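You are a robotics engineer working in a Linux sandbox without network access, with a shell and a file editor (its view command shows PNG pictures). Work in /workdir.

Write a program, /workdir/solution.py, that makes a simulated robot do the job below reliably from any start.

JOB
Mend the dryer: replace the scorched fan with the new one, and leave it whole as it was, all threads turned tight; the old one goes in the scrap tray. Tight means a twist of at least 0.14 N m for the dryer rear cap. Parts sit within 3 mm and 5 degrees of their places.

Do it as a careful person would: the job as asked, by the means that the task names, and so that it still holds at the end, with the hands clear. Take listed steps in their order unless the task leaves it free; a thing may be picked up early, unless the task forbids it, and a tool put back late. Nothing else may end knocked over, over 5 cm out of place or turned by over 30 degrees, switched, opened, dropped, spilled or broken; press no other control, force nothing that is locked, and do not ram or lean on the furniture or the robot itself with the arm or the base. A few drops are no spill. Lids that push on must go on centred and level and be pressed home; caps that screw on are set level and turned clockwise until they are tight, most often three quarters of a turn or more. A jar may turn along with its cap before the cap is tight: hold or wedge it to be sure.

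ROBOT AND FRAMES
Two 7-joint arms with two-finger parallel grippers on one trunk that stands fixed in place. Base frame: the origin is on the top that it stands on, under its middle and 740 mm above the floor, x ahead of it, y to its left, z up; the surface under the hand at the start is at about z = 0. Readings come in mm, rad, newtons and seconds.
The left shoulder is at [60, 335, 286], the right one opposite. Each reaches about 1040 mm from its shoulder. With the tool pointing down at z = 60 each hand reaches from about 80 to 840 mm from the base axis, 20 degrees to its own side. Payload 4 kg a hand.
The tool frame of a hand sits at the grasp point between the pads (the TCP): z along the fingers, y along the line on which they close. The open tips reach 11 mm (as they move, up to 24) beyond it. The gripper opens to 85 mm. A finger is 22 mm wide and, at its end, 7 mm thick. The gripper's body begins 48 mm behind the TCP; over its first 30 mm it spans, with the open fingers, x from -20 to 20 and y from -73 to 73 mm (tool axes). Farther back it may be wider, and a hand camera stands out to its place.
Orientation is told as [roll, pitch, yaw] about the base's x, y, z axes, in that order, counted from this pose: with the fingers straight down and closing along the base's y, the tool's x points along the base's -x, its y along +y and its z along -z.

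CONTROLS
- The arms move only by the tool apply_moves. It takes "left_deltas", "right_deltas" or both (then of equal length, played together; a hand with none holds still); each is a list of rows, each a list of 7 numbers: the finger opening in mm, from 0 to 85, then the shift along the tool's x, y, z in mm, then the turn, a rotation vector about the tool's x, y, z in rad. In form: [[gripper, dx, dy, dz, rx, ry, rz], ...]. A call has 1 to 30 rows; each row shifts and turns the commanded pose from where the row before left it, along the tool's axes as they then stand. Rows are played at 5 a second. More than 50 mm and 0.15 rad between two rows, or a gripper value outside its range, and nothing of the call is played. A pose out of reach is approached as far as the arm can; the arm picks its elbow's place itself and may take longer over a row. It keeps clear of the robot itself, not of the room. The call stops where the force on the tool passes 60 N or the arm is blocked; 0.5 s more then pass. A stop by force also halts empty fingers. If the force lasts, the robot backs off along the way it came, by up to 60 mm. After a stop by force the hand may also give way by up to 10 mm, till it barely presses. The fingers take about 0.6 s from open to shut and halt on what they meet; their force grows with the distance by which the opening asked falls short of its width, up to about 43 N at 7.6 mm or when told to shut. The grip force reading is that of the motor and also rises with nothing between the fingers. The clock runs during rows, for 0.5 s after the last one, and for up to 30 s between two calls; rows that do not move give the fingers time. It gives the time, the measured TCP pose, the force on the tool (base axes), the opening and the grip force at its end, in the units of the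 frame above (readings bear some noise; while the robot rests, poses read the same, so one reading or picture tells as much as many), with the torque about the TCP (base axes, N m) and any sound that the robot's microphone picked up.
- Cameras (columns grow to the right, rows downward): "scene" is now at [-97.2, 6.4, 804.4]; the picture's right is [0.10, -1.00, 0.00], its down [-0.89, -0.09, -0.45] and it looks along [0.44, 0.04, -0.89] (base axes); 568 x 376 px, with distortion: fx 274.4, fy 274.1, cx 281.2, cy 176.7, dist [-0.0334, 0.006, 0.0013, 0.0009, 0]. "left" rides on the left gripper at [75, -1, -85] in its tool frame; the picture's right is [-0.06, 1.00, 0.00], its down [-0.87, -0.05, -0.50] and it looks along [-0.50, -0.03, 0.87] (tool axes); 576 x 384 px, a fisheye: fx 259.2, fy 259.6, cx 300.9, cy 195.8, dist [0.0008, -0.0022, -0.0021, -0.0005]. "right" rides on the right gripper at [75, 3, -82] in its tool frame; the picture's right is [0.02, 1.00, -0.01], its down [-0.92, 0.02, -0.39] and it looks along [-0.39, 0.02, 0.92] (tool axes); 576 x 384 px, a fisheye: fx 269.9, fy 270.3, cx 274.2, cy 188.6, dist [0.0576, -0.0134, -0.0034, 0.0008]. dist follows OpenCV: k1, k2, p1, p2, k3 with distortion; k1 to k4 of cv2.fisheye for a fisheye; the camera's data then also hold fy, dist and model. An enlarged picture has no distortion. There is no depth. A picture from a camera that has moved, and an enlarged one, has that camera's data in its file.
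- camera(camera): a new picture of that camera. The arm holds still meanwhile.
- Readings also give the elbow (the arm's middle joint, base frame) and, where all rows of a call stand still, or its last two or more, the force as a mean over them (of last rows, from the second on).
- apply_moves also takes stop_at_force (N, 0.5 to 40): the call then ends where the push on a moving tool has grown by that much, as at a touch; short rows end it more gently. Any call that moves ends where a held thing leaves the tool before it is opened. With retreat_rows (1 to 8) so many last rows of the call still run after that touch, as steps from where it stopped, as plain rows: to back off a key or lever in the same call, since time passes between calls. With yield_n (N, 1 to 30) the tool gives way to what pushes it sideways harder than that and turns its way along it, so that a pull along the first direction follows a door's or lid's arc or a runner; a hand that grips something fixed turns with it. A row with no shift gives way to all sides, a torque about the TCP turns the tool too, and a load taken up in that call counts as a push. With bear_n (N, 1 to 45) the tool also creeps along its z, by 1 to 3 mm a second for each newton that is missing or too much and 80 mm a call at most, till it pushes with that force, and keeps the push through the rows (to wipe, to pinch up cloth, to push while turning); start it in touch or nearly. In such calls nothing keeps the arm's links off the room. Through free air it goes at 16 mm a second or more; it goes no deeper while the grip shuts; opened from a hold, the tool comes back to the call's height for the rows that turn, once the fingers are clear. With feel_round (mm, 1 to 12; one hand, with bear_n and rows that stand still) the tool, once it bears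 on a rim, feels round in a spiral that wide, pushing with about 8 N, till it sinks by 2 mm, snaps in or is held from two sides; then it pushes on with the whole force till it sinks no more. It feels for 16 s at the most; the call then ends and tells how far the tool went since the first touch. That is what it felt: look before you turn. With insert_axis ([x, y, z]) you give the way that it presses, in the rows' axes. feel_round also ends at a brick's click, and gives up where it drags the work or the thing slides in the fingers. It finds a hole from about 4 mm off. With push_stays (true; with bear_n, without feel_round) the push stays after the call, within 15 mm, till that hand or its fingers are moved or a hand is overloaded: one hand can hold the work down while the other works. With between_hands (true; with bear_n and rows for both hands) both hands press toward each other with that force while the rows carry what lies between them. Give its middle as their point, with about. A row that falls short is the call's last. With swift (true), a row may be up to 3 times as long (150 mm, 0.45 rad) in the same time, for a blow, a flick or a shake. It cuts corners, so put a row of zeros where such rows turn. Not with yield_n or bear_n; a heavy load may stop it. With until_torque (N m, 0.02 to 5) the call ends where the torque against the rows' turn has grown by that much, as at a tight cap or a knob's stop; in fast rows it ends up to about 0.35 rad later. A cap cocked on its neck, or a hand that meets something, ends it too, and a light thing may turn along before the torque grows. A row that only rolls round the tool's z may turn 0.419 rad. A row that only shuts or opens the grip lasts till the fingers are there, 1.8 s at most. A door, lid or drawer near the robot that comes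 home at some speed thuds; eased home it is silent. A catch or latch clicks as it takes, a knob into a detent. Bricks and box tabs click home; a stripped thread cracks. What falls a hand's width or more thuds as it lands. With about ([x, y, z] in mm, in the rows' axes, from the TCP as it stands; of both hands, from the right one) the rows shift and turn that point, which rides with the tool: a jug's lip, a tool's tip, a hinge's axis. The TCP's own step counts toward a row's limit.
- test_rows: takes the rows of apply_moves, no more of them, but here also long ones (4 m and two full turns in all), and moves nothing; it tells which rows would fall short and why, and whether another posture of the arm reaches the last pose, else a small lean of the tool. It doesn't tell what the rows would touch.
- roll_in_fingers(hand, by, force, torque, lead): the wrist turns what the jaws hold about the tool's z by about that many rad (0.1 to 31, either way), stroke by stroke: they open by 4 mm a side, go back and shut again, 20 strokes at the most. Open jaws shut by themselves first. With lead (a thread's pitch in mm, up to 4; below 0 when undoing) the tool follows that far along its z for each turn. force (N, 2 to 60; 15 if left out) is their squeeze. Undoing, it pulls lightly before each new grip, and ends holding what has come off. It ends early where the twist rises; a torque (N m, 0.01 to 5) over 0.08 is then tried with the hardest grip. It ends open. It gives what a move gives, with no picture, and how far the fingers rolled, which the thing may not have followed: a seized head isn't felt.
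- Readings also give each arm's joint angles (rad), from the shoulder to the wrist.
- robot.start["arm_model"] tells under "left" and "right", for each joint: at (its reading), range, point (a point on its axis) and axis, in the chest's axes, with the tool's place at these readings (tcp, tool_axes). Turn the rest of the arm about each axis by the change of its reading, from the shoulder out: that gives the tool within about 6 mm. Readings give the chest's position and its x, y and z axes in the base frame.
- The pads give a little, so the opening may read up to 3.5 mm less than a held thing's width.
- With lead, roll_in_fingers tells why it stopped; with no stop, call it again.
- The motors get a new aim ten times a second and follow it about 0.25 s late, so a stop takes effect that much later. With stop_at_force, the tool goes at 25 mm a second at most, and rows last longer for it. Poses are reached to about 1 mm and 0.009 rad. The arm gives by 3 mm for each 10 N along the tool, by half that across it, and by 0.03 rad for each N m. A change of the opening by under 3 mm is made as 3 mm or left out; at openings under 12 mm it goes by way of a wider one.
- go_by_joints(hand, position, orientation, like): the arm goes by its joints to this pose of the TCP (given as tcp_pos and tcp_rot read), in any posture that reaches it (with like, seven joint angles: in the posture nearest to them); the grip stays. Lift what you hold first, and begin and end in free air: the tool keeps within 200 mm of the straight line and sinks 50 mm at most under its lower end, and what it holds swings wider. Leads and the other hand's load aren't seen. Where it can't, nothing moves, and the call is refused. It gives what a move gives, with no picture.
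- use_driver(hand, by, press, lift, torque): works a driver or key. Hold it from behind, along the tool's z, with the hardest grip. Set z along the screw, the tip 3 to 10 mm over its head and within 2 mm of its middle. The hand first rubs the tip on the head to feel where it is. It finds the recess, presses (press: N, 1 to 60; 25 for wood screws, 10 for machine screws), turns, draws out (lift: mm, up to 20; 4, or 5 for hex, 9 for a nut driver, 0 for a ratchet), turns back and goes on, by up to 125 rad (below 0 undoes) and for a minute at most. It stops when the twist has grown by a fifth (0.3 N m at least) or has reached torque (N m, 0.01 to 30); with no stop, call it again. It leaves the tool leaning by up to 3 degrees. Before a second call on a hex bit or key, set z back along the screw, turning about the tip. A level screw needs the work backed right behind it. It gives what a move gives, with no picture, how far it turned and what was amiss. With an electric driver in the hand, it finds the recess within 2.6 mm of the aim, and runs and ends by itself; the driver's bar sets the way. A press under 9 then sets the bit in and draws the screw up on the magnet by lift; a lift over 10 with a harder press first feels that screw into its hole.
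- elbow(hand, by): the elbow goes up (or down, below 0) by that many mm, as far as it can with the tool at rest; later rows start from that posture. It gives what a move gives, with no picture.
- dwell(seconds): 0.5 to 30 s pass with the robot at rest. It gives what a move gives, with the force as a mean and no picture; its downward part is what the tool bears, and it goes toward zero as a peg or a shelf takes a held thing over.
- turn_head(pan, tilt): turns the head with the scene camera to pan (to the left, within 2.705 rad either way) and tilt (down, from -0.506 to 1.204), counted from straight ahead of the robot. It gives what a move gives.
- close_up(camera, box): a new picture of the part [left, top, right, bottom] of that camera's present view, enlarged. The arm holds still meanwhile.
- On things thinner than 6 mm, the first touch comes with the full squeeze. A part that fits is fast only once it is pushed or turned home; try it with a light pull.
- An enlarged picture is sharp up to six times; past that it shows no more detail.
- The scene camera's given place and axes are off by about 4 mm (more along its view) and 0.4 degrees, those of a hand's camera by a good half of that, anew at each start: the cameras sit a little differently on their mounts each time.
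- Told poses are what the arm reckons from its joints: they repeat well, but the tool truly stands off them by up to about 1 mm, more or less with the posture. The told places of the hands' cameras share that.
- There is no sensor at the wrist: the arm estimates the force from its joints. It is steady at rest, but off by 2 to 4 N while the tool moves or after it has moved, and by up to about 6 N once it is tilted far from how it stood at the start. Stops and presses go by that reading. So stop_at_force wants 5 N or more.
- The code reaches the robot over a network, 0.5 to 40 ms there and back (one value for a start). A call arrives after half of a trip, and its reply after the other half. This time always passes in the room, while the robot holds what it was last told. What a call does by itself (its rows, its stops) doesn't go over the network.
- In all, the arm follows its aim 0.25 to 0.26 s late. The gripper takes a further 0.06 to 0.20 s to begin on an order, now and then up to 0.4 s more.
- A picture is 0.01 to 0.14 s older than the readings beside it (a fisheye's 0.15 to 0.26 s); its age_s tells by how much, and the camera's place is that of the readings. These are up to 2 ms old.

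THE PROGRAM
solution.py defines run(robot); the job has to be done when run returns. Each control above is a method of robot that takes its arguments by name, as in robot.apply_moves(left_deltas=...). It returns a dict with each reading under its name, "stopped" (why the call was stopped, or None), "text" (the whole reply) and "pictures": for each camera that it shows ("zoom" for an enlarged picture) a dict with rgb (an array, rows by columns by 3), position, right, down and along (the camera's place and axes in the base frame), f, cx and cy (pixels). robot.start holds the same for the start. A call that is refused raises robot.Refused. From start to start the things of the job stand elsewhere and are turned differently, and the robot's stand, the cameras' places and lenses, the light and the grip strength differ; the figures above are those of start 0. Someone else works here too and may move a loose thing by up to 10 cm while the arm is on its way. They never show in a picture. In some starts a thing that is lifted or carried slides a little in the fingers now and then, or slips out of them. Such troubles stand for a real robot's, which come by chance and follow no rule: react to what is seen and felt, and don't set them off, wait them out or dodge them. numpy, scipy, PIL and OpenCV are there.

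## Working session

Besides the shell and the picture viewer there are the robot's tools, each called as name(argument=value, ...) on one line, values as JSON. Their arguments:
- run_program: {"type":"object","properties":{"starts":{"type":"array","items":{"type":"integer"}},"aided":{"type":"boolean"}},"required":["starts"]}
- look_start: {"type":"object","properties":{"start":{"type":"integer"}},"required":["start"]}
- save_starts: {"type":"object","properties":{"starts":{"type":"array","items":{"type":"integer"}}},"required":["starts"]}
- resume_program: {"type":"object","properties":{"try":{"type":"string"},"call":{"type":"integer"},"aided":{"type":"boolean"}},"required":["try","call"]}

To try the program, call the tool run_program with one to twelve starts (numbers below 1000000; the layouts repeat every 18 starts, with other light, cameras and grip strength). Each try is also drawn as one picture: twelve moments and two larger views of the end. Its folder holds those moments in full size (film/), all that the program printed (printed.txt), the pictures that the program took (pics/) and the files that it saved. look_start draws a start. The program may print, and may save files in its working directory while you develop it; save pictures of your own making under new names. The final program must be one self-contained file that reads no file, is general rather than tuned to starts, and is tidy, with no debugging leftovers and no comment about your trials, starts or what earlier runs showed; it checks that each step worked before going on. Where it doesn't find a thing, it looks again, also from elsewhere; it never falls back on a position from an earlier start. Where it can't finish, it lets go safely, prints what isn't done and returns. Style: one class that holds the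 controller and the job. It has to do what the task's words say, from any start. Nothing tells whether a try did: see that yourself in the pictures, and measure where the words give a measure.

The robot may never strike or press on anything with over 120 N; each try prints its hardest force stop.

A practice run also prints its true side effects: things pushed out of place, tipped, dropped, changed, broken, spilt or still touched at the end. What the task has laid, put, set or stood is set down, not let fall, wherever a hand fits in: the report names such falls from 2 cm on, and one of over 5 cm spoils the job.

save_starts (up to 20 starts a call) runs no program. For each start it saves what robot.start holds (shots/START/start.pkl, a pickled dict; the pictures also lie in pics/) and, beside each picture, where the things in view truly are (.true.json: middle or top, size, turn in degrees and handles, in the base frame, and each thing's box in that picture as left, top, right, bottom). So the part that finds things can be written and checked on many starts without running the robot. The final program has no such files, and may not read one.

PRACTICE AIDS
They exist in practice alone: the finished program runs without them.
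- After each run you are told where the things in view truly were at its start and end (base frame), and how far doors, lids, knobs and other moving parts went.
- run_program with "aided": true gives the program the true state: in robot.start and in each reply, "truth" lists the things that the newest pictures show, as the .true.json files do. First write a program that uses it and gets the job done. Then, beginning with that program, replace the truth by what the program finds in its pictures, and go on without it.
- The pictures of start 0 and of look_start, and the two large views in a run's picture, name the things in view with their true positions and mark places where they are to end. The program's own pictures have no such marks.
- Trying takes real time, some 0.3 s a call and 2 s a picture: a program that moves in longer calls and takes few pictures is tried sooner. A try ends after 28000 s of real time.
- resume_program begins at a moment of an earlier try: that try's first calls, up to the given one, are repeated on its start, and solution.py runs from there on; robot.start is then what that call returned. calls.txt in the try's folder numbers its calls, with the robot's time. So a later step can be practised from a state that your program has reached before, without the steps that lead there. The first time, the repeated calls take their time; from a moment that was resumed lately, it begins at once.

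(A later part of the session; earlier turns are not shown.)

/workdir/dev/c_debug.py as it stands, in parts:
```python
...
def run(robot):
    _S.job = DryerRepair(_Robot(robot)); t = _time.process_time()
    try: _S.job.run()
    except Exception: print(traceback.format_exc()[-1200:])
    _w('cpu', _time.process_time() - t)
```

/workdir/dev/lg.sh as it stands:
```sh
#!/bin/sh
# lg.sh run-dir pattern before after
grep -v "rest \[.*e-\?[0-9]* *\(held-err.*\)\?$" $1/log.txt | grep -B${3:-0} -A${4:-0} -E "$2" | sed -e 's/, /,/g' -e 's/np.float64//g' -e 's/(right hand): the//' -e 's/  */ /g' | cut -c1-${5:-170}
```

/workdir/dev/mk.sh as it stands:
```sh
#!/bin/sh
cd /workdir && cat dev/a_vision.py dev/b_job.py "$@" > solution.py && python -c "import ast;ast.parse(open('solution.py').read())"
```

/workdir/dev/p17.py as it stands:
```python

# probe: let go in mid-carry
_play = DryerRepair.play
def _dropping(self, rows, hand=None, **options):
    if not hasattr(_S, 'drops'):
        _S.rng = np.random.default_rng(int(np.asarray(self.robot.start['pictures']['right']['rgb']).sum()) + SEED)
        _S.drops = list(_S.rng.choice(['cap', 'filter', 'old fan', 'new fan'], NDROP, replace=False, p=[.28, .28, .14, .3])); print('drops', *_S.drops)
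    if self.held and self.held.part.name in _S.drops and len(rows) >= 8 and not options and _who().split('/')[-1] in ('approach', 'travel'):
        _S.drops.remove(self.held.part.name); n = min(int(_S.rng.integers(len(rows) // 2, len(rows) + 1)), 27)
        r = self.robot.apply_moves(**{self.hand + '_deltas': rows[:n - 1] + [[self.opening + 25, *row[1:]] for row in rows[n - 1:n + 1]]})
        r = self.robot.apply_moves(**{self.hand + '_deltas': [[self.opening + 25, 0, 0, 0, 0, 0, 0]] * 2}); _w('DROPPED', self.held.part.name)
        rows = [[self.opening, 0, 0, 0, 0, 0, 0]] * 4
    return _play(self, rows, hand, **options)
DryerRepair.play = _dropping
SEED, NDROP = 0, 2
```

run_program(starts=[30,31,32,33,34,35], aided=true)

```text
start 30: the program ran to its end; ended at 0 s after 0 calls; force stops 0; side effects: none; picture: runs/029_start30/film.png
truly, at the start (base frame, mm): new fan middle [137.0, -53.0, 4.0], turned -143.0 degrees; dryer rear cap middle [167.0, 136.0, 168.0], turned -85.0 degrees; scrap tray top [148.0, -172.0, -3.0], turned -85.0 degrees; dryer repair leaflet middle [344.0, 407.0, 121.0], turned -99.0 degrees; comb nozzle box middle [472.0, -266.0, 48.0], turned -57.0 degrees; scrap tray middle [148.0, -172.0, 7.0], turned -85.0 degrees
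truly, at the end (base frame, mm): new fan middle [137.0, -53.0, 4.0], turned -143.0 degrees; dryer rear cap middle [167.0, 136.0, 168.0], turned -85.0 degrees; scrap tray top [148.0, -172.0, -3.0], turned -85.0 degrees; dryer repair leaflet middle [344.0, 407.0, 121.0], turned -99.0 degrees; comb nozzle box middle [472.0, -266.0, 48.0], turned -57.0 degrees; scrap tray middle [148.0, -172.0, 7.0], turned -85.0 degrees
drops cap filter
Traceback (most recent call last):
  File "solution.py", line 1248, in run
    try: _S.job.run()
         ~~~~~~~~~~^^
  File "solution.py", line 527, in run
    if not self.attempt(name, step):
           ~~~~~~~~~~~~^^^^^^^^^^^^
  File "solution.py", line 1223, in g
    out = f(self, *a, **k)
  File "solution.py", line 540, in attempt
    step()
    ~~~~^^
  File "solution.py", line 547, in get_ready
    self.change_to('right')
    ~~~~~~~~~~~~~~^^^^^^^^^
  File "solution.py", line 1166, in change_to
    self.rise()
    ~~~~~~~~~^^
  File "solution.py", line 1152, in rise
    self.move([raised(self.pose(), LOOKOUT, self.hand)])
    ~~~~~~~~~^^^^^^^^^^^^^^^^^^^^^^^^^^^^^^^^^^^^^^^^^^^
  File "solution.py", line 1075, in move
    if self.play(make_rows(self.pose(), stretch, self.opening), **options):
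       ~~~~~~~~~^^^^^^^^^^^^^^^^^^^^^^^^^^^^^^^^^^^^^^^^^^^^^^^^^^^^^^^^^^
  File "solution.py", line 1263, in _dropping
    return _play(self, rows, hand, **options)
TypeError: DryerRepair.play() takes 2 positional arguments but 3 were given

start 31: the program ran to its end; ended at 0 s after 0 calls; force stops 0; side effects: none; picture: runs/029_start31/film.png
truly, at the start (base frame, mm): new fan middle [218.0, 108.0, 3.0], turned 32.0 degrees; dryer rear cap middle [312.0, 146.0, 164.0], turned 46.0 degrees; scrap tray top [222.0, -160.0, -3.0], turned -107.0 degrees
truly, at the end (base frame, mm): new fan middle [218.0, 108.0, 3.0], turned 32.0 degrees; dryer rear cap middle [312.0, 146.0, 164.0], turned 46.0 degrees; scrap tray top [222.0, -160.0, -3.0], turned -107.0 degrees
drops cap filter
Traceback (most recent call last):
  File "solution.py", line 1248, in run
    try: _S.job.run()
         ~~~~~~~~~~^^
  File "solution.py", line 527, in run
    if not self.attempt(name, step):
           ~~~~~~~~~~~~^^^^^^^^^^^^
  File "solution.py", line 1223, in g
    out = f(self, *a, **k)
  File "solution.py", line 540, in attempt
    step()
    ~~~~^^
  File "solution.py", line 547, in get_ready
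    self.change_to('right')
    ~~~~~~~~~~~~~~^^^^^^^^^
  File "solution.py", line 1166, in change_to
    self.rise()
    ~~~~~~~~~^^
  File "solution.py", line 1152, in rise
    self.move([raised(self.pose(), LOOKOUT, self.hand)])
    ~~~~~~~~~^^^^^^^^^^^^^^^^^^^^^^^^^^^^^^^^^^^^^^^^^^^
  File "solution.py", line 1075, in move
    if self.play(make_rows(self.pose(), stretch, self.opening), **options):
       ~~~~~~~~~^^^^^^^^^^^^^^^^^^^^^^^^^^^^^^^^^^^^^^^^^^^^^^^^^^^^^^^^^^
  File "solution.py", line 1263, in _dropping
    return _play(self, rows, hand, **options)
TypeError: DryerRepair.play() takes 2 positional arguments but 3 were given

start 32: the program ran to its end; ended at 0 s after 0 calls; force stops 0; side effects: none; picture: runs/029_start32/film.png
truly, at the start (base frame, mm): new fan middle [357.0, 135.0, 7.0], turned -119.0 degrees; dryer rear cap middle [259.0, 26.0, 181.0], turned -129.0 degrees; scrap tray top [30.0, -180.0, 0.0], turned -118.0 degrees; dryer repair leaflet middle [618.0, 111.0, 131.0], turned -125.0 degrees
truly, at the end (base frame, mm): new fan middle [357.0, 135.0, 7.0], turned -119.0 degrees; dryer rear cap middle [259.0, 26.0, 181.0], turned -129.0 degrees; scrap tray top [30.0, -180.0, 0.0], turned -118.0 degrees; dryer repair leaflet middle [618.0, 111.0, 131.0], turned -125.0 degrees
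drops cap new fan
Traceback (most recent call last):
  File "solution.py", line 1248, in run
    try: _S.job.run()
         ~~~~~~~~~~^^
  File "solution.py", line 527, in run
    if not self.attempt(name, step):
           ~~~~~~~~~~~~^^^^^^^^^^^^
  File "solution.py", line 1223, in g
    out = f(self, *a, **k)
  File "solution.py", line 540, in attempt
    step()
    ~~~~^^
  File "solution.py", line 547, in get_ready
    self.change_to('right')
    ~~~~~~~~~~~~~~^^^^^^^^^
  File "solution.py", line 1166, in change_to
    self.rise()
    ~~~~~~~~~^^
  File "solution.py", line 1152, in rise
    self.move([raised(self.pose(), LOOKOUT, self.hand)])
    ~~~~~~~~~^^^^^^^^^^^^^^^^^^^^^^^^^^^^^^^^^^^^^^^^^^^
  File "solution.py", line 1075, in move
    if self.play(make_rows(self.pose(), stretch, self.opening), **options):
       ~~~~~~~~~^^^^^^^^^^^^^^^^^^^^^^^^^^^^^^^^^^^^^^^^^^^^^^^^^^^^^^^^^^
  File "solution.py", line 1263, in _dropping
    return _play(self, rows, hand, **options)
TypeError: DryerRepair.play() takes 2 positional arguments but 3 were given

start 33: the program ran to its end; ended at 0 s after 0 calls; force stops 0; side effects: none; picture: runs/029_start33/film.png
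truly, at the start (base frame, mm): new fan middle [252.0, 133.0, 7.0], turned -63.0 degrees; dryer rear cap middle [205.0, 9.0, 166.0], turned 163.0 degrees; scrap tray top [6.0, -192.0, 1.0], turned -113.0 degrees; dryer repair leaflet middle [505.0, 93.0, 120.0], turned -119.0 degrees; comb nozzle box middle [214.0, -485.0, 44.0], turned -166.0 degrees
truly, at the end (base frame, mm): new fan middle [252.0, 133.0, 7.0], turned -63.0 degrees; dryer rear cap middle [205.0, 9.0, 166.0], turned 163.0 degrees; scrap tray top [6.0, -192.0, 1.0], turned -113.0 degrees; dryer repair leaflet middle [505.0, 93.0, 120.0], turned -119.0 degrees; comb nozzle box middle [214.0, -485.0, 44.0], turned -166.0 degrees
drops new fan old fan
olution.py", line 1248, in run
    try: _S.job.run()
         ~~~~~~~~~~^^
  File "solution.py", line 527, in run
    if not self.attempt(name, step):
           ~~~~~~~~~~~~^^^^^^^^^^^^
  File "solution.py", line 1223, in g
    out = f(self, *a, **k)
  File "solution.py", line 540, in attempt
    step()
    ~~~~^^
  File "solution.py", line 547, in get_ready
    self.change_to('right')
    ~~~~~~~~~~~~~~^^^^^^^^^
  File "solution.py", line 1166, in change_to
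    self.rise()
    ~~~~~~~~~^^
  File "solution.py", line 1151, in rise
    self.withdraw()
    ~~~~~~~~~~~~~^^
  File "solution.py", line 1148, in withdraw
    self.move([eased(shifted(pose, distance * UP) if self.held else backed(pose, distance), self.hand)], 12)
    ~~~~~~~~~^^^^^^^^^^^^^^^^^^^^^^^^^^^^^^^^^^^^^^^^^^^^^^^^^^^^^^^^^^^^^^^^^^^^^^^^^^^^^^^^^^^^^^^^^^^^^^^
  File "solution.py", line 1075, in move
    if self.play(make_rows(self.pose(), stretch, self.opening), **options):
       ~~~~~~~~~^^^^^^^^^^^^^^^^^^^^^^^^^^^^^^^^^^^^^^^^^^^^^^^^^^^^^^^^^^
  File "solution.py", line 1263, in _dropping
    return _play(self, rows, hand, **options)
TypeError: DryerRepair.play() takes 2 positional arguments but 3 were given

start 34: the program ran to its end; ended at 0 s after 0 calls; force stops 0; side effects: none; picture: runs/029_start34/film.png
truly, at the start (base frame, mm): new fan middle [414.0, 125.0, 6.0], turned 126.0 degrees; dryer rear cap middle [311.0, 73.0, 164.0], turned 41.0 degrees; scrap tray top [90.0, -103.0, 0.0], turned -145.0 degrees; dryer repair leaflet middle [620.0, 52.0, 123.0], turned -134.0 degrees
truly, at the end (base frame, mm): new fan middle [414.0, 125.0, 6.0], turned 126.0 degrees; dryer rear cap middle [311.0, 73.0, 164.0], turned 41.0 degrees; scrap tray top [90.0, -103.0, 0.0], turned -145.0 degrees; dryer repair leaflet middle [620.0, 52.0, 123.0], turned -134.0 degrees
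drops old fan filter
olution.py", line 1248, in run
    try: _S.job.run()
         ~~~~~~~~~~^^
  File "solution.py", line 527, in run
    if not self.attempt(name, step):
           ~~~~~~~~~~~~^^^^^^^^^^^^
  File "solution.py", line 1223, in g
    out = f(self, *a, **k)
  File "solution.py", line 540, in attempt
    step()
    ~~~~^^
  File "solution.py", line 547, in get_ready
    self.change_to('right')
    ~~~~~~~~~~~~~~^^^^^^^^^
  File "solution.py", line 1166, in change_to
    self.rise()
    ~~~~~~~~~^^
  File "solution.py", line 1151, in rise
    self.withdraw()
    ~~~~~~~~~~~~~^^
  File "solution.py", line 1148, in withdraw
    self.move([eased(shifted(pose, distance * UP) if self.held else backed(pose, distance), self.hand)], 12)
    ~~~~~~~~~^^^^^^^^^^^^^^^^^^^^^^^^^^^^^^^^^^^^^^^^^^^^^^^^^^^^^^^^^^^^^^^^^^^^^^^^^^^^^^^^^^^^^^^^^^^^^^^
  File "solution.py", line 1075, in move
    if self.play(make_rows(self.pose(), stretch, self.opening), **options):
       ~~~~~~~~~^^^^^^^^^^^^^^^^^^^^^^^^^^^^^^^^^^^^^^^^^^^^^^^^^^^^^^^^^^
  File "solution.py", line 1263, in _dropping
    return _play(self, rows, hand, **options)
TypeError: DryerRepair.play() takes 2 positional arguments but 3 were given

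start 35: the program ran to its end; ended at 0 s after 0 calls; force stops 0; side effects: none; picture: runs/029_start35/film.png
truly, at the start (base frame, mm): new fan middle [271.0, 199.0, 7.0], turned 27.0 degrees; dryer rear cap middle [191.0, 93.0, 159.0], turned -77.0 degrees; scrap tray top [191.0, -235.0, 2.0], turned -88.0 degrees; dryer repair leaflet middle [292.0, 481.0, 126.0], turned -68.0 degrees; comb nozzle box middle [542.0, -280.0, 33.0], turned -146.0 degrees; scrap tray middle [191.0, -235.0, 12.0], turned -88.0 degrees
truly, at the end (base frame, mm): new fan middle [271.0, 199.0, 7.0], turned 27.0 degrees; dryer rear cap middle [191.0, 93.0, 159.0], turned -77.0 degrees; scrap tray top [191.0, -235.0, 2.0], turned -88.0 degrees; dryer repair leaflet middle [292.0, 481.0, 126.0], turned -68.0 degrees; comb nozzle box middle [542.0, -280.0, 33.0], turned -146.0 degrees; scrap tray middle [191.0, -235.0, 12.0], turned -88.0 degrees
drops new fan old fan
olution.py", line 1248, in run
    try: _S.job.run()
         ~~~~~~~~~~^^
  File "solution.py", line 527, in run
    if not self.attempt(name, step):
           ~~~~~~~~~~~~^^^^^^^^^^^^
  File "solution.py", line 1223, in g
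    out = f(self, *a, **k)
  File "solution.py", line 540, in attempt
    step()
    ~~~~^^
  File "solution.py", line 547, in get_ready
    self.change_to('right')
    ~~~~~~~~~~~~~~^^^^^^^^^
  File "solution.py", line 1166, in change_to
    self.rise()
    ~~~~~~~~~^^
  File "solution.py", line 1151, in rise
    self.withdraw()
    ~~~~~~~~~~~~~^^
  File "solution.py", line 1148, in withdraw
    self.move([eased(shifted(pose, distance * UP) if self.held else backed(pose, distance), self.hand)], 12)
    ~~~~~~~~~^^^^^^^^^^^^^^^^^^^^^^^^^^^^^^^^^^^^^^^^^^^^^^^^^^^^^^^^^^^^^^^^^^^^^^^^^^^^^^^^^^^^^^^^^^^^^^^
  File "solution.py", line 1075, in move
    if self.play(make_rows(self.pose(), stretch, self.opening), **options):
       ~~~~~~~~~^^^^^^^^^^^^^^^^^^^^^^^^^^^^^^^^^^^^^^^^^^^^^^^^^^^^^^^^^^
  File "solution.py", line 1263, in _dropping
    return _play(self, rows, hand, **options)
TypeError: DryerRepair.play() takes 2 positional arguments but 3 were given
```

```bash
cd /workdir && sed -i 's/def _dropping(self, rows, hand=None, \*\*options)/def _dropping(self, rows, **options)/; s/_play(self, rows, hand, \*\*options)/_play(self, rows, **options)/' dev/p17.py && sed -i 's/format_exc()\[-1200:\]/format_exc()[-500:]/' dev/c_debug.py && dev/mk.sh dev/c_debug.py dev/p17.py && rm -rf runs/029_* runs/01[0-9]_*/pics
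```

```text
(no output)
```

run_program(starts=[30,31,32,33], aided=true)

```text
start 30: the program ran to its end; ended at 567 s after 437 calls; force stops 0; side effects: none; picture: runs/030_start30/film.png
truly, at the start (base frame, mm): new fan middle [137.0, -53.0, 4.0], turned -143.0 degrees; dryer rear cap middle [167.0, 136.0, 168.0], turned -85.0 degrees; scrap tray top [148.0, -172.0, -3.0], turned -85.0 degrees; dryer repair leaflet middle [344.0, 407.0, 121.0], turned -99.0 degrees; comb nozzle box middle [472.0, -266.0, 48.0], turned -57.0 degrees; scrap tray middle [148.0, -172.0, 7.0], turned -85.0 degrees
truly, at the end (base frame, mm): dryer filter middle [351.0, -44.0, 9.0], turned -103.0 degrees; new fan middle [442.0, -107.0, 6.0], turned 97.0 degrees; dryer rear cap middle [341.0, 37.0, 15.0], turned 127.0 degrees; scorched fan middle [145.0, -175.0, 7.0], turned -122.0 degrees; scrap tray top [148.0, -172.0, -3.0], turned -85.0 degrees; comb nozzle box middle [472.0, -266.0, 48.0], turned -57.0 degrees
drops cap filter
Trying to take off the cap: the cap slipped out of the fingers.
Trying to take off the filter: the filter slipped out of the fingers.
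Trying to press on the new fan: the new fan slipped out of the fingers.
Trying to press on the new fan: the new fan is no longer there.
Trying to press on the new fan: the new fan is no longer there.
Trying to press on the new fan: the new fan is no longer there.
Trying to press on the new fan: the new fan is no longer there.
Trying to press on the new fan: the new fan is no longer there.
Trying to press on the new fan: the new fan is no longer there.
Not done: press on the new fan; put back the filter; screw the cap on tight; make sure that the scorched fan is still in the tray.

start 31: the program ran to its end; ended at 1056 s after 898 calls; force stops 0; side effects: none; picture: runs/030_start31/film.png
truly, at the start (base frame, mm): new fan middle [218.0, 108.0, 3.0], turned 32.0 degrees; dryer rear cap middle [312.0, 146.0, 164.0], turned 46.0 degrees; scrap tray top [222.0, -160.0, -3.0], turned -107.0 degrees
truly, at the end (base frame, mm): dryer filter middle [311.0, 146.0, 165.0], turned -3.0 degrees; new fan middle [312.0, 146.0, 164.0], turned -37.0 degrees; dryer rear cap middle [306.0, -144.0, 27.0], turned -100.0 degrees; scorched fan middle [224.0, -160.0, 7.0], turned -112.0 degrees; scrap tray top [222.0, -160.0, -3.0], turned -107.0 degrees; scrap tray middle [222.0, -160.0, 6.0], turned -107.0 degrees
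drops cap filter
Trying to take off the cap: the cap slipped out of the fingers.
Trying to take off the filter: the filter slipped out of the fingers.
Trying to press on the new fan: the fingers missed the new fan.
Trying to screw the cap on tight: the cap is no longer there.
Trying to screw the cap on tight: the cap is no longer there.
Trying to screw the cap on tight: the cap is no longer there.
Trying to screw the cap on tight: the cap is no longer there.
Trying to screw the cap on tight: the cap is no longer there.
Trying to screw the cap on tight: the cap is no longer there.
Trying to screw the cap on tight: the cap is no longer there.
Not done: screw the cap on tight; make sure that the scorched fan is still in the tray.

start 32: the program ran to its end; ended at 603 s after 458 calls; force stops 0; side effects: none; picture: runs/030_start32/film.png
truly, at the start (base frame, mm): new fan middle [357.0, 135.0, 7.0], turned -119.0 degrees; dryer rear cap middle [259.0, 26.0, 181.0], turned -129.0 degrees; scrap tray top [30.0, -180.0, 0.0], turned -118.0 degrees; dryer repair leaflet middle [618.0, 111.0, 131.0], turned -125.0 degrees
truly, at the end (base frame, mm): new fan middle [259.0, 26.0, 181.0], turned -62.0 degrees; dryer rear cap middle [259.0, 26.0, 181.0], turned -94.0 degrees; scorched fan middle [36.0, -184.0, 11.0], turned -11.0 degrees; scrap tray top [30.0, -180.0, 0.0], turned -118.0 degrees; scrap tray middle [30.0, -180.0, 10.0], turned -118.0 degrees; comb nozzle box middle [221.0, -459.0, 49.0], turned -92.0 degrees
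drops cap new fan
Trying to take off the cap: the cap slipped out of the fingers.
Trying to press on the new fan: the new fan slipped out of the fingers.
The dryer is mended.

start 33: the program ran to its end; ended at 633 s after 490 calls; force stops 0; side effects: mend fan old was dropped, not set down; picture: runs/030_start33/film.png
truly, at the start (base frame, mm): new fan middle [252.0, 133.0, 7.0], turned -63.0 degrees; dryer rear cap middle [205.0, 9.0, 166.0], turned 163.0 degrees; scrap tray top [6.0, -192.0, 1.0], turned -113.0 degrees; dryer repair leaflet middle [505.0, 93.0, 120.0], turned -119.0 degrees; comb nozzle box middle [214.0, -485.0, 44.0], turned -166.0 degrees
truly, at the end (base frame, mm): new fan middle [205.0, 9.0, 165.0], turned -57.0 degrees; dryer rear cap middle [205.0, 9.0, 165.0], turned 117.0 degrees; scorched fan middle [6.0, -196.0, 11.0], turned -102.0 degrees; scrap tray top [6.0, -192.0, 1.0], turned -113.0 degrees; scrap tray middle [6.0, -192.0, 11.0], turned -113.0 degrees; comb nozzle box middle [214.0, -485.0, 44.0], turned -166.0 degrees
drops new fan old fan
Trying to put the scorched fan in the tray: the old fan slipped out of the fingers.
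Trying to press on the new fan: the new fan slipped out of the fingers.
Trying to screw the cap on tight: the fingers missed the cap.
The dryer is mended.
```

```bash
cd /workdir && dev/lg.sh runs/030_start30 "SEE|TROUBLE|< slide|< appr|HEARD|DROPPED" 0 0 190 | sed -n '22,62p'
```

```text
--
 < slide (0.0,[0.1,-0.1,-2.2],[-0.0,-0.007,-1.0],'fit',[0.6,-0.0,-3.6],[-0.002,-0.007,-1.0],(0.9),31) 0.1s
--
 < slide (0.0,[0.1,-0.1,-2.2],[-0.0,-0.007,-1.0],'fit',[0.3,-0.1,-3.4],[-0.0,-0.007,-1.0],(0.88),32) 0.1s
--
 212 park/set_down/approach [354.9,-44.4,265.2] F [0.0,-0.1,-0.2] Tz 0.09 g 60.1 0.1 q [-0.1,1.2,0.4] e20 HEARD thud held-err [-0.9,9.9,-233.0]
--
 DROPPED filter
--
 TROUBLE the filter slipped out of the fingers
--
 SEE 34 filter True 1.01 share 0.97 colour True [350.5,-43.6,25.0] [0.0,0.0,1.0] foot -5.7 ERR [-0.5,0.4,0.6] tilt 0/0
 SEE 35 filter True 1.01 share 0.88 colour True [350.6,-43.5,25.4] [0.0,0.0,1.0] foot -5.3 ERR [-0.4,0.5,1.0] tilt 0/0
--
 SEE 37 filter True 0.98 share 0.90 colour True [350.2,-44.0,25.5] [0.0,0.0,1.0] foot -5.3 ERR [-0.8,0.0,1.1] tilt 0/0
--
 SEE 38 old fan True 0.90 share 0.87 colour True [166.8,136.2,178.2] [0.0,0.0,1.0] foot 157.8 ERR [-0.2,0.2,-1.0] tilt 0/0
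--
 239 scrap/take_off/shift [166.8,136.7,213.6] F [0.1,0.5,-1.2] Tz -0.09 g 13.2 42.1 q [-0.1,1.1,0.0] e9 HEARD pop 
--
 < slide (0.0,[-0.2,0.0,16.6],[0.002,0.002,-1.0],'fit',[-0.2,0.1,16.6],[0.002,0.002,-1.0],(0.83),39) 0.1s
--
 < slide (0.0,[-0.2,0.0,16.6],[0.002,0.002,-1.0],'fit',[0.1,0.0,16.9],[0.002,0.002,-1.0],(0.8),41) 0.2s
--
 < approach ('right',[155.4,-166.0,81.7,-2.47,-0.22,0.27],'room',1.0) 0.1s
--
 < slide (0.0,[-0.2,0.0,16.6],[0.002,0.002,-1.0],'fit',[-1.0,-0.1,17.8],[0.002,0.002,-1.0],(0.81),43) 0.1s
--
 SEE 46 old fan True 0.90 share 0.85 colour True [144.2,-175.5,15.5] [0.0,0.0,1.0] foot -4.9 ERR [-0.8,-0.5,-1.7] tilt 0/0
--
 SEE 48 new fan True 0.66 share 0.61 colour True [136.7,-52.0,16.3] [0.0,0.0,1.0] foot -4.1 ERR [-0.3,1.0,2.1] tilt 0/0
 SEE 49 new fan False 0.33 share 0.27 colour True [315.8,257.2,-0.8] [-0.43,0.29,-0.86] foot -4.5 ERR [183.2,307.2,3.9] tilt 149/0
 SEE 50 new fan False 0.22 share 0.19 colour True [132.0,173.4,14.2] [0.0,0.0,1.0] foot -6.2 ERR [-5.0,226.4,0.0] tilt 0/0
 SEE 51 new fan False 0.24 share 0.22 colour True [162.9,55.8,-0.7] [-0.3,0.42,-0.86] foot -4.4 ERR [29.0,104.4,4.0] tilt 149/0
--
 SEE 53 new fan False 0.24 share 0.24 colour True [490.8,240.8,-0.1] [-0.48,0.18,-0.86] foot -3.8 ERR [358.7,291.9,4.6] tilt 149/0
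 SEE 54 new fan False 0.00 share 0.00 colour True [86.9,-386.0,-0.2] [0.41,0.31,-0.86] foot -3.9 ERR [-54.3,-336.1,4.6] tilt 149/0
 SEE 55 new fan True 0.67 share 0.63 colour True [136.1,-53.2,16.2] [0.0,0.0,1.0] foot -4.3 ERR [-0.9,-0.2,2.0] tilt 0/0
 SEE 56 new fan False 0.24 share 0.22 colour True [137.4,173.8,2.0] [0.56,-0.31,-0.77] foot -3.9 ERR [-5.3,229.9,5.9] tilt 140/0
--
 SEE 58 new fan True 0.80 share 0.74 colour True [136.2,-53.6,16.5] [0.0,0.0,1.0] foot -3.9 ERR [-0.8,-0.6,2.3] tilt 0/0
```

```bash
cd /workdir && dev/lg.sh runs/030_start31 "SEE|TROUBLE|< appr|HEARD|DROPPED|> attempt" 0 0 170 | grep -v "SEE.*False.*colour False" | head -75
```

```text
 > attempt find the dryer and the tray
--
 > attempt take off the cap
--
 SEE 19 cap True 0.98 share 0.90 colour True [311.6,146.4,185.3] [0.0,0.0,1.0] foot 142.9 ERR [-0.4,0.4,0.1] tilt 0/0
--
 177 park/set_down/approach [370.4,-149.5,261.3] F [-0.8,1.8,0.5] Tz -0.02 g 67.9 0.0 q [-0.0,1.1,0.4] e6 HEARD thud held-err [45.5,57.5,-205.7]
--
 DROPPED cap
--
 TROUBLE the cap slipped out of the fingers
--
 SEE 23 cap False 0.00 share 0.00 colour True [267.5,-132.1,40.4] [0.0,0.0,1.0] foot -2.0 ERR [-39.5,11.9,-7.8] tilt 0/149
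 SEE 24 cap False 0.55 share 0.46 colour True [308.3,-145.9,-4.6] [0.0,0.0,-1.0] foot -4.6 ERR [1.3,-1.9,-10.4] tilt 180/149
 SEE 25 cap False 0.22 share 0.22 colour True [105.8,-352.3,24.7] [0.01,-1.0,0.0] foot -4.3 ERR [-201.4,-187.1,-2.3] tilt 90/149
 SEE 26 cap False 0.21 share 0.21 colour True [340.9,-481.8,25.1] [-1.0,0.02,0.0] foot -3.9 ERR [55.1,-338.2,-1.9] tilt 90/149
 SEE 27 cap False 0.29 share 0.29 colour True [160.9,-518.9,24.7] [0.68,-0.73,0.0] foot -4.4 ERR [-160.7,-359.4,-2.3] tilt 90/149
--
 SEE 29 cap False 0.16 share 0.15 colour True [349.6,-194.0,25.1] [-0.5,-0.87,0.0] foot -4.0 ERR [53.2,-31.6,-1.9] tilt 90/149
 SEE 30 cap True 0.64 share 0.54 colour True [316.6,-147.1,-3.5] [0.0,0.0,-1.0] foot -3.5 ERR [9.6,-3.1,-9.3] tilt 180/149
 SEE 31 cap False 0.28 share 0.28 colour True [-95.3,41.6,24.7] [-1.0,-0.0,0.0] foot -4.3 ERR [-381.1,185.6,-2.3] tilt 90/149
 SEE 32 cap False 0.30 share 0.24 colour True [103.8,-278.4,25.0] [0.0,1.0,0.0] foot -4.0 ERR [-203.3,-155.6,-2.0] tilt 90/149
 SEE 33 cap False 0.32 share 0.24 colour True [320.2,-512.8,28.2] [-1.0,0.04,0.0] foot -0.9 ERR [34.4,-369.7,1.2] tilt 90/149
--
 SEE 35 cap False 0.11 share 0.09 colour True [340.9,-140.1,25.1] [-0.96,0.28,0.0] foot -4.0 ERR [54.2,-2.0,-1.9] tilt 90/149
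 SEE 36 cap True 0.66 share 0.54 colour True [299.1,-141.5,-1.0] [-0.43,0.19,-0.88] foot -14.6 ERR [1.2,-1.4,-9.2] tilt 152/149
 SEE 37 cap True 0.65 share 0.50 colour True [296.3,-140.9,-1.1] [-0.49,0.2,-0.85] foot -16.3 ERR [-0.4,-1.1,-10.0] tilt 148/149
 SEE 39 cap False 0.15 share 0.15 colour True [437.4,-470.6,25.1] [-1.0,-0.1,0.0] foot -3.9 ERR [151.5,-324.5,-1.9] tilt 90/149
 SEE 40 cap True 0.60 share 0.51 colour True [341.0,127.2,25.2] [-1.0,0.02,0.0] foot -3.9 ERR [55.2,270.8,-1.8] tilt 90/149
--
 SEE 42 cap False 0.00 share 0.00 colour True [246.4,-150.2,42.3] [0.0,0.0,1.0] foot -0.2 ERR [-60.6,-6.2,-6.0] tilt 0/149
 SEE 43 cap False 0.36 share 0.31 colour True [329.2,-128.5,24.5] [0.72,0.69,0.0] foot -4.5 ERR [6.8,0.9,-2.5] tilt 90/149
 SEE 44 cap False 0.47 share 0.30 colour True [312.8,-146.2,-3.9] [0.0,0.0,-1.0] foot -3.9 ERR [5.8,-2.2,-9.7] tilt 180/149
 SEE 45 cap False 0.34 share 0.29 colour True [327.5,-127.7,24.9] [0.72,0.7,0.0] foot -4.1 ERR [5.3,1.6,-2.1] tilt 90/149
 SEE 46 cap False 0.32 share 0.32 colour True [324.0,103.1,25.0] [-0.85,-0.53,0.0] foot -4.1 ERR [35.1,258.3,-2.0] tilt 90/149
 SEE 47 cap False 0.35 share 0.29 colour True [320.1,-166.1,24.5] [0.31,-0.95,0.0] foot -4.5 ERR [6.6,-1.9,-2.5] tilt 90/149
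 SEE 48 cap False 0.19 share 0.17 colour True [113.5,-360.4,24.8] [0.34,-0.94,0.0] foot -4.2 ERR [-200.7,-196.5,-2.2] tilt 90/149
 SEE 49 cap False 0.29 share 0.29 colour True [166.6,293.5,24.9] [0.78,0.63,0.0] foot -4.1 ERR [-156.9,424.2,-2.1] tilt 90/149
 SEE 50 cap False 0.51 share 0.51 colour True [-123.5,357.0,25.0] [-0.63,-0.78,0.0] foot -4.0 ERR [-417.2,517.5,-2.0] tilt 90/149
--
 SEE 52 cap False 0.18 share 0.16 colour True [372.5,-130.8,24.8] [0.48,-0.88,0.0] foot -4.3 ERR [55.4,31.8,-2.2] tilt 90/149
 SEE 53 cap False 0.36 share 0.31 colour True [332.2,-154.0,25.2] [0.89,-0.45,0.0] foot -3.8 ERR [6.3,-0.4,-1.8] tilt 90/149
 SEE 54 cap False 0.31 share 0.27 colour True [331.7,-156.0,24.5] [0.9,-0.44,0.0] foot -4.6 ERR [5.7,-2.7,-2.5] tilt 90/149
 SEE 55 cap False 0.41 share 0.24 colour True [310.7,-148.9,-5.3] [0.0,0.0,-1.0] foot -5.3 ERR [3.7,-4.9,-11.1] tilt 180/149
 SEE 56 cap False 0.27 share 0.22 colour True [337.6,122.7,-5.0] [0.0,0.0,-1.0] foot -5.0 ERR [30.6,266.7,-10.8] tilt 180/149
 SEE 57 cap False 0.42 share 0.34 colour True [311.3,-147.6,-3.5] [0.0,0.0,-1.0] foot -3.5 ERR [4.3,-3.6,-9.3] tilt 180/149
 SEE 58 cap True 0.70 share 0.70 colour True [487.4,-494.8,25.1] [-1.0,0.03,0.0] foot -3.9 ERR [201.6,-351.5,-1.9] tilt 90/149
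 SEE 59 cap False 0.20 share 0.20 colour True [107.8,-318.4,24.9] [0.01,-1.0,0.0] foot -4.1 ERR [-199.3,-153.2,-2.1] tilt 90/149
 SEE 60 cap False 0.52 share 0.52 colour True [633.9,-269.0,25.0] [-0.95,-0.3,0.0] foot -4.0 ERR [347.1,-118.6,-2.0] tilt 90/149
--
 SEE 62 cap False 0.00 share 0.00 colour True [431.4,-103.0,37.2] [0.0,0.0,1.0] foot -5.3 ERR [124.4,41.0,-11.1] tilt 0/149
 SEE 63 cap False 0.49 share 0.41 colour True [302.2,-142.9,-3.9] [0.0,0.0,-1.0] foot -3.9 ERR [-4.8,1.1,-9.7] tilt 180/149
 SEE 64 cap False 0.47 share 0.40 colour True [302.2,-143.1,-3.6] [0.0,0.0,-1.0] foot -3.6 ERR [-4.8,0.9,-9.4] tilt 180/149
 SEE 65 cap False 0.46 share 0.40 colour True [302.2,-143.1,-4.0] [0.0,0.0,-1.0] foot -4.0 ERR [-4.8,0.9,-9.7] tilt 180/149
 SEE 66 cap False 0.30 share 0.30 colour True [473.9,-527.2,24.8] [-0.81,-0.59,0.0] foot -4.3 ERR [184.0,-370.7,-2.2] tilt 90/149
 SEE 67 cap False 0.47 share 0.40 colour True [302.2,-143.1,-3.5] [0.0,0.0,-1.0] foot -3.5 ERR [-4.8,0.9,-9.3] tilt 180/149
 SEE 68 cap False 0.00 share 0.00 colour True [-279.7,467.0,39.3] [0.0,0.0,1.0] foot -3.1 ERR [-586.7,611.0,-8.9] tilt 0/149
 SEE 69 cap False 0.45 share 0.37 colour True [62.9,-508.7,25.1] [-1.0,0.06,0.0] foot -3.9 ERR [-222.9,-365.9,-1.9] tilt 90/149
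 SEE 70 cap False 0.47 share 0.45 colour True [264.4,-513.8,24.9] [1.0,-0.02,0.0] foot -4.1 ERR [-63.8,-369.4,-2.1] tilt 90/149
--
 SEE 72 cap False 0.14 share 0.13 colour True [361.8,-138.0,25.0] [0.82,0.58,0.0] foot -4.1 ERR [37.5,-6.2,-2.0] tilt 90/149
 SEE 73 cap False 0.32 share 0.28 colour True [308.8,-112.2,25.0] [0.34,0.94,0.0] foot -4.1 ERR [-5.4,11.8,-2.0] tilt 90/149
 SEE 74 cap False 0.31 share 0.27 colour True [308.9,-112.2,25.0] [0.34,0.94,0.0] foot -4.0 ERR [-5.3,11.9,-2.0] tilt 90/149
 SEE 75 cap False 0.31 share 0.26 colour True [309.4,-110.5,24.9] [0.33,0.94,0.0] foot -4.1 ERR [-4.6,13.5,-2.1] tilt 90/149
 SEE 76 cap False 0.45 share 0.45 colour True [513.2,-516.7,25.1] [-0.86,-0.51,0.0] foot -3.9 ERR [224.3,-361.7,-1.9] tilt 90/149
 SEE 77 cap False 0.33 share 0.29 colour True [309.4,-110.6,25.0] [0.33,0.94,0.0] foot -4.0 ERR [-4.6,13.3,-2.0] tilt 90/149
 SEE 78 cap False 0.55 share 0.55 colour True [540.1,-414.1,25.5] [-0.83,-0.56,0.0] foot -3.5 ERR [250.6,-258.1,-1.5] tilt 90/149
 SEE 79 cap False 0.14 share 0.14 colour True [465.7,-501.6,25.4] [0.94,0.33,0.0] foot -3.6 ERR [138.8,-364.7,-1.6] tilt 90/149
 SEE 80 cap False 0.44 share 0.44 colour True [514.0,-518.0,25.5] [-0.86,-0.51,0.0] foot -3.6 ERR [225.2,-363.1,-1.5] tilt 90/149
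--
 SEE 82 cap False 0.00 share 0.00 colour True [245.2,-119.1,39.8] [0.0,0.0,1.0] foot -2.7 ERR [-61.8,24.9,-8.4] tilt 0/149
 SEE 83 cap False 0.32 share 0.25 colour True [334.4,-149.2,25.0] [1.0,-0.1,0.0] foot -4.1 ERR [6.3,-3.1,-2.0] tilt 90/149
 SEE 84 cap False 0.36 share 0.27 colour True [312.8,-137.9,-5.0] [0.0,0.0,-1.0] foot -5.0 ERR [5.8,6.1,-10.8] tilt 180/149
 SEE 85 cap False 0.29 share 0.22 colour True [334.7,-148.1,25.1] [1.0,-0.08,0.0] foot -3.9 ERR [6.6,-2.4,-1.9] tilt 90/149
 SEE 86 cap False 0.42 share 0.42 colour True [343.5,115.8,24.9] [-1.0,-0.01,0.0] foot -4.1 ERR [57.7,260.0,-2.1] tilt 90/149
```

```bash
cd /workdir && dev/lg.sh runs/030_start33 "SEE|TROUBLE|< appr|HEARD|DROPPED|> attempt" 0 0 170 | grep -v "SEE.*False.*colour False" | sed -n '8,50p'
```

```text
--
 > attempt take off the filter
--
 SEE 23 filter True 0.97 share 0.92 colour True [205.0,9.2,179.3] [0.0,0.0,1.0] foot 150.0 ERR [-0.0,0.2,-1.3] tilt 0/0
--
 < approach ('right',[160.9,178.5,66.4,-1.77,-0.0,-0.0],'room',1.0) 0.1s
--
 > attempt put the scorched fan in the tray
--
 SEE 27 old fan True 0.92 share 0.89 colour True [205.0,9.2,174.7] [0.0,0.0,1.0] foot 155.2 ERR [-0.0,0.2,-0.1] tilt 0/0
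--
 222 scrap/take_off/shift [205.8,9.1,211.1] F [0.0,-1.7,-4.0] Tz 0.01 g 13.2 46.8 q [-0.1,1.0,0.2] e36 HEARD pop 
--
 228 scrap/locate_tray/lookouts/travel [5.5,-192.9,262.5] F [-0.3,-0.1,-2.5] Tz 0.0 g 24.9 0.1 q [0.0,1.2,0.0] e-7 HEARD thud held-err [2.5,0.7,-224.9]
--
 DROPPED old fan
--
 SEE 31 old fan True 0.92 share 0.90 colour True [5.5,-197.1,16.6] [0.0,0.0,1.0] foot -2.9 ERR [-0.5,-1.1,-4.2] tilt 0/0
 SEE 32 old fan True 0.92 share 0.90 colour True [5.5,-197.0,17.3] [0.0,0.0,1.0] foot -2.2 ERR [-0.5,-1.0,-3.5] tilt 0/0
--
 SEE 34 old fan True 0.88 share 0.85 colour True [4.8,-196.7,16.4] [0.0,0.0,1.0] foot -3.1 ERR [-1.2,-0.7,-4.4] tilt 0/0
 > attempt press on the new fan
--
 SEE 36 new fan True 0.87 share 0.84 colour True [251.6,133.6,15.9] [0.0,0.0,1.0] foot -3.5 ERR [-0.4,0.6,-0.8] tilt 0/0
 SEE 37 new fan False 0.39 share 0.39 colour True [469.7,-73.6,-0.2] [-0.41,0.32,-0.86] foot -3.7 ERR [221.6,-209.6,1.1] tilt 149/0
 SEE 38 new fan False 0.41 share 0.41 colour True [469.2,-73.7,0.0] [-0.41,0.32,-0.86] foot -3.5 ERR [221.2,-209.8,1.3] tilt 149/0
 SEE 39 new fan False 0.19 share 0.19 colour True [24.5,276.2,0.1] [-0.3,-0.44,-0.85] foot -3.6 ERR [-224.6,147.4,1.3] tilt 148/0
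--
 SEE 41 new fan True 0.83 share 0.75 colour True [251.3,133.6,15.5] [0.0,0.0,1.0] foot -4.0 ERR [-0.7,0.6,-1.3] tilt 0/0
--
 < approach ('right',[251.1,134.7,86.1,-1.95,0.01,-0.0],'room',1.0) 0.1s
 SEE 42 new fan True 0.87 share 0.87 colour True [251.4,133.4,16.0] [0.0,0.0,1.0] foot -3.5 ERR [-0.6,0.4,-0.8] tilt 0/0
--
 275 mount/travel [220.6,49.3,261.3] F [-1.0,0.6,-2.0] Tz -0.05 g 25.2 0.1 q [-0.2,1.2,0.2] e48 HEARD thud held-err [-232.2,-55.6,-223.9]
--
 DROPPED new fan
--
 SEE 44 new fan False 0.48 share 0.43 colour True [205.0,9.2,174.2] [0.0,0.0,1.0] foot 154.8 ERR [-161.0,-240.8,157.5] tilt 0/0
--
 SEE 45 new fan False 0.49 share 0.42 colour True [205.0,9.2,174.3] [0.0,0.0,1.0] foot 154.8 ERR [-161.0,-240.8,157.5] tilt 0/0
--
 SEE 47 new fan False 0.29 share 0.27 colour True [206.1,80.0,-0.2] [0.24,0.46,-0.85] foot -3.7 ERR [-162.2,-174.5,1.2] tilt 149/0
 SEE 48 new fan False 0.43 share 0.43 colour True [459.0,-98.0,-0.2] [-0.4,0.33,-0.86] foot -3.7 ERR [96.8,-351.3,1.2] tilt 149/0
```

```bash
cd /workdir && dev/lg.sh runs/030_start30 "SEE 58 " 0 14 190;  dev/lg.sh runs/030_start30 "SEE|TROUBLE|< appr|HEARD|DROPPED|> attempt" 0 0 170 | grep -v "^--" | sed -n '/SEE 58/,$p' | grep -vE "False 0.[0-3]" | head -40
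```

```text
 SEE 58 new fan True 0.80 share 0.74 colour True [136.2,-53.6,16.5] [0.0,0.0,1.0] foot -3.9 ERR [-0.8,-0.6,2.3] tilt 0/0
 SEE 59 new fan False 0.31 share 0.31 colour True [340.7,253.4,0.2] [-0.49,0.2,-0.85] foot -3.6 ERR [208.7,304.3,4.9] tilt 148/0
 SEE 60 new fan False 0.49 share 0.49 colour True [394.0,301.5,-0.4] [-0.26,0.45,-0.86] foot -4.1 ERR [259.7,350.0,4.3] tilt 149/0
 SEE 61 new fan False 0.26 share 0.23 colour True [119.6,97.6,-0.3] [-0.51,-0.11,-0.86] foot -4.0 ERR [-12.2,151.7,4.4] tilt 149/0
 300 locate/lookouts/travel [340.2,140.9,378.8] F [0.8,0.1,-0.6] Tz 0.01 g 85.1 0.0 q [-0.1,1.8,0.1] e14 
 SEE 63 new fan False 0.41 share 0.33 colour True [136.3,-52.2,16.7] [0.0,0.0,1.0] foot -3.7 ERR [-0.7,0.8,2.5] tilt 0/0
 SEE 64 new fan False 0.43 share 0.35 colour True [136.4,-52.1,16.9] [0.0,0.0,1.0] foot -3.5 ERR [-0.6,0.9,2.7] tilt 0/0
 SEE 65 new fan False 0.28 share 0.22 colour True [130.6,170.4,-0.7] [0.13,-0.51,-0.85] foot -4.5 ERR [-7.8,228.6,4.0] tilt 148/0
 SEE 66 new fan False 0.00 share 0.00 colour True [41.9,-254.9,-0.3] [-0.08,0.51,-0.85] foot -4.1 ERR [-94.2,-207.2,4.4] tilt 149/0
 SEE 67 new fan False 0.00 share 0.00 colour True [93.5,-380.0,-0.2] [0.49,0.17,-0.86] foot -3.9 ERR [-48.5,-328.7,4.6] tilt 149/0
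 309 locate/lookouts/travel [199.0,-39.5,380.1] F [0.6,0.7,-1.3] Tz 0.04 g 85.1 0.1 q [0.0,1.5,-0.0] e-4 
 SEE 69 new fan True 0.83 share 0.77 colour True [137.2,-53.3,16.6] [0.0,0.0,1.0] foot -3.8 ERR [0.2,-0.3,2.4] tilt 0/0
 > approach new fan
 313 approach/change_to/rise [199.4,-39.5,380.1] F [0.3,0.9,-1.1] Tz 0.04 g 85.1 0.0 q [0.0,1.5,-0.0] e-5 
 316 approach/change_to/swing [260.5,-330.2,429.8] F [-0.4,0.3,-0.2] Tz 0.07 g 85.1 0.1 q [0.2,1.7,-0.3] e-105 
 SEE 58 new fan True 0.80 share 0.74 colour True [136.2,-53.6,16.5] [0.0,0.0,1.0] foot -3.9 ERR [-0.8,-0.6,2.3] tilt 0/0
 SEE 60 new fan False 0.49 share 0.49 colour True [394.0,301.5,-0.4] [-0.26,0.45,-0.86] foot -4.1 ERR [259.7,350.0,4.3] tilt 149/0
 SEE 63 new fan False 0.41 share 0.33 colour True [136.3,-52.2,16.7] [0.0,0.0,1.0] foot -3.7 ERR [-0.7,0.8,2.5] tilt 0/0
 SEE 64 new fan False 0.43 share 0.35 colour True [136.4,-52.1,16.9] [0.0,0.0,1.0] foot -3.5 ERR [-0.6,0.9,2.7] tilt 0/0
 SEE 69 new fan True 0.83 share 0.77 colour True [137.2,-53.3,16.6] [0.0,0.0,1.0] foot -3.8 ERR [0.2,-0.3,2.4] tilt 0/0
 < approach ('left',[128.5,-73.7,85.6,-5.1,0.32,-0.13],'room',(0.39)) 1.0s
 SEE 70 new fan True 0.82 share 0.80 colour True [133.9,-53.2,15.2] [0.0,0.0,1.0] foot -5.3 ERR [-3.1,-0.2,0.9] tilt 0/0
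 354 L:park/set_down/approach [348.3,-153.7,135.4] F [-0.2,-0.7,-0.6] Tz -0.06 g 0.0 34.8 q [0.0,1.5,-0.7] e45 STOP row 7 (left hand): the held thing left the tool; the c
 TROUBLE the new fan slipped out of the fingers
 SEE 74 new fan True 0.96 share 0.91 colour True [330.7,-132.7,-1.8] [-0.42,0.3,-0.86] foot -5.5 ERR [0.0,1.3,0.9] tilt 149/150
 SEE 80 new fan True 0.93 share 0.86 colour True [330.1,-132.9,-1.5] [-0.43,0.32,-0.84] foot -5.4 ERR [-0.5,0.9,1.1] tilt 148/150
 < approach ('right',[335.9,-138.9,83.2,-3.77,-0.0,0.0],'room',(0.86)) 0.0s
 SEE 81 new fan True 1.02 share 0.99 colour True [329.0,-133.4,-6.2] [-0.45,0.26,-0.85] foot -10.0 ERR [-1.3,1.0,-3.5] tilt 148/150
 < approach ('right',[441.3,-108.1,68.7,-4.21,0.0,-0.0],'room',(0.58)) 0.4s
 SEE 86 new fan True 0.93 share 0.79 colour True [439.0,-100.7,-0.7] [-0.26,0.45,-0.85] foot -4.4 ERR [-0.4,1.7,2.0] tilt 148/150
 < approach ('right',[425.8,-77.7,74.5,-1.05,-0.46,-0.26],'room',(0.79)) 0.0s
 TROUBLE the new fan is no longer there
 SEE 89 new fan True 0.94 share 0.83 colour True [438.8,-101.0,-2.4] [-0.26,0.45,-0.86] foot -6.2 ERR [-0.6,1.4,0.3] tilt 149/150
 < approach ('right',[424.6,-77.0,72.2,-1.05,-0.46,-0.26],'room',(0.76)) 0.0s
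 TROUBLE the new fan is no longer there
 SEE 92 new fan True 0.93 share 0.82 colour True [438.5,-101.0,-1.9] [-0.26,0.45,-0.86] foot -5.6 ERR [-0.8,1.4,0.8] tilt 149/150
 < approach ('right',[425.7,-78.3,73.3,-1.05,-0.46,-0.26],'room',(0.77)) 0.0s
 TROUBLE the new fan is no longer there
 SEE 95 new fan True 0.93 share 0.79 colour True [438.9,-100.8,-1.6] [-0.26,0.45,-0.86] foot -5.3 ERR [-0.5,1.6,1.2] tilt 149/150
 < approach ('right',[424.2,-77.1,73.0,-1.05,-0.46,-0.26],'room',(0.78)) 0.0s
 TROUBLE the new fan is no longer there
 SEE 98 new fan True 0.92 share 0.80 colour True [439.3,-101.0,-1.4] [-0.26,0.45,-0.86] foot -5.1 ERR [-0.1,1.4,1.4] tilt 149/150
 < approach ('right',[426.1,-77.4,73.6,-1.05,-0.46,-0.26],'room',(0.79)) 0.0s
 TROUBLE the new fan is no longer there
 SEE 101 new fan True 0.93 share 0.81 colour True [439.0,-100.8,-1.5] [-0.25,0.45,-0.86] foot -5.2 ERR [-0.4,1.5,1.2] tilt 149/150
 < approach ('right',[423.8,-77.6,73.0,-1.06,-0.46,-0.25],'room',(0.78)) 0.0s
 TROUBLE the new fan is no longer there
 > attempt put down what the hand holds
 > attempt lift the hand clear
```

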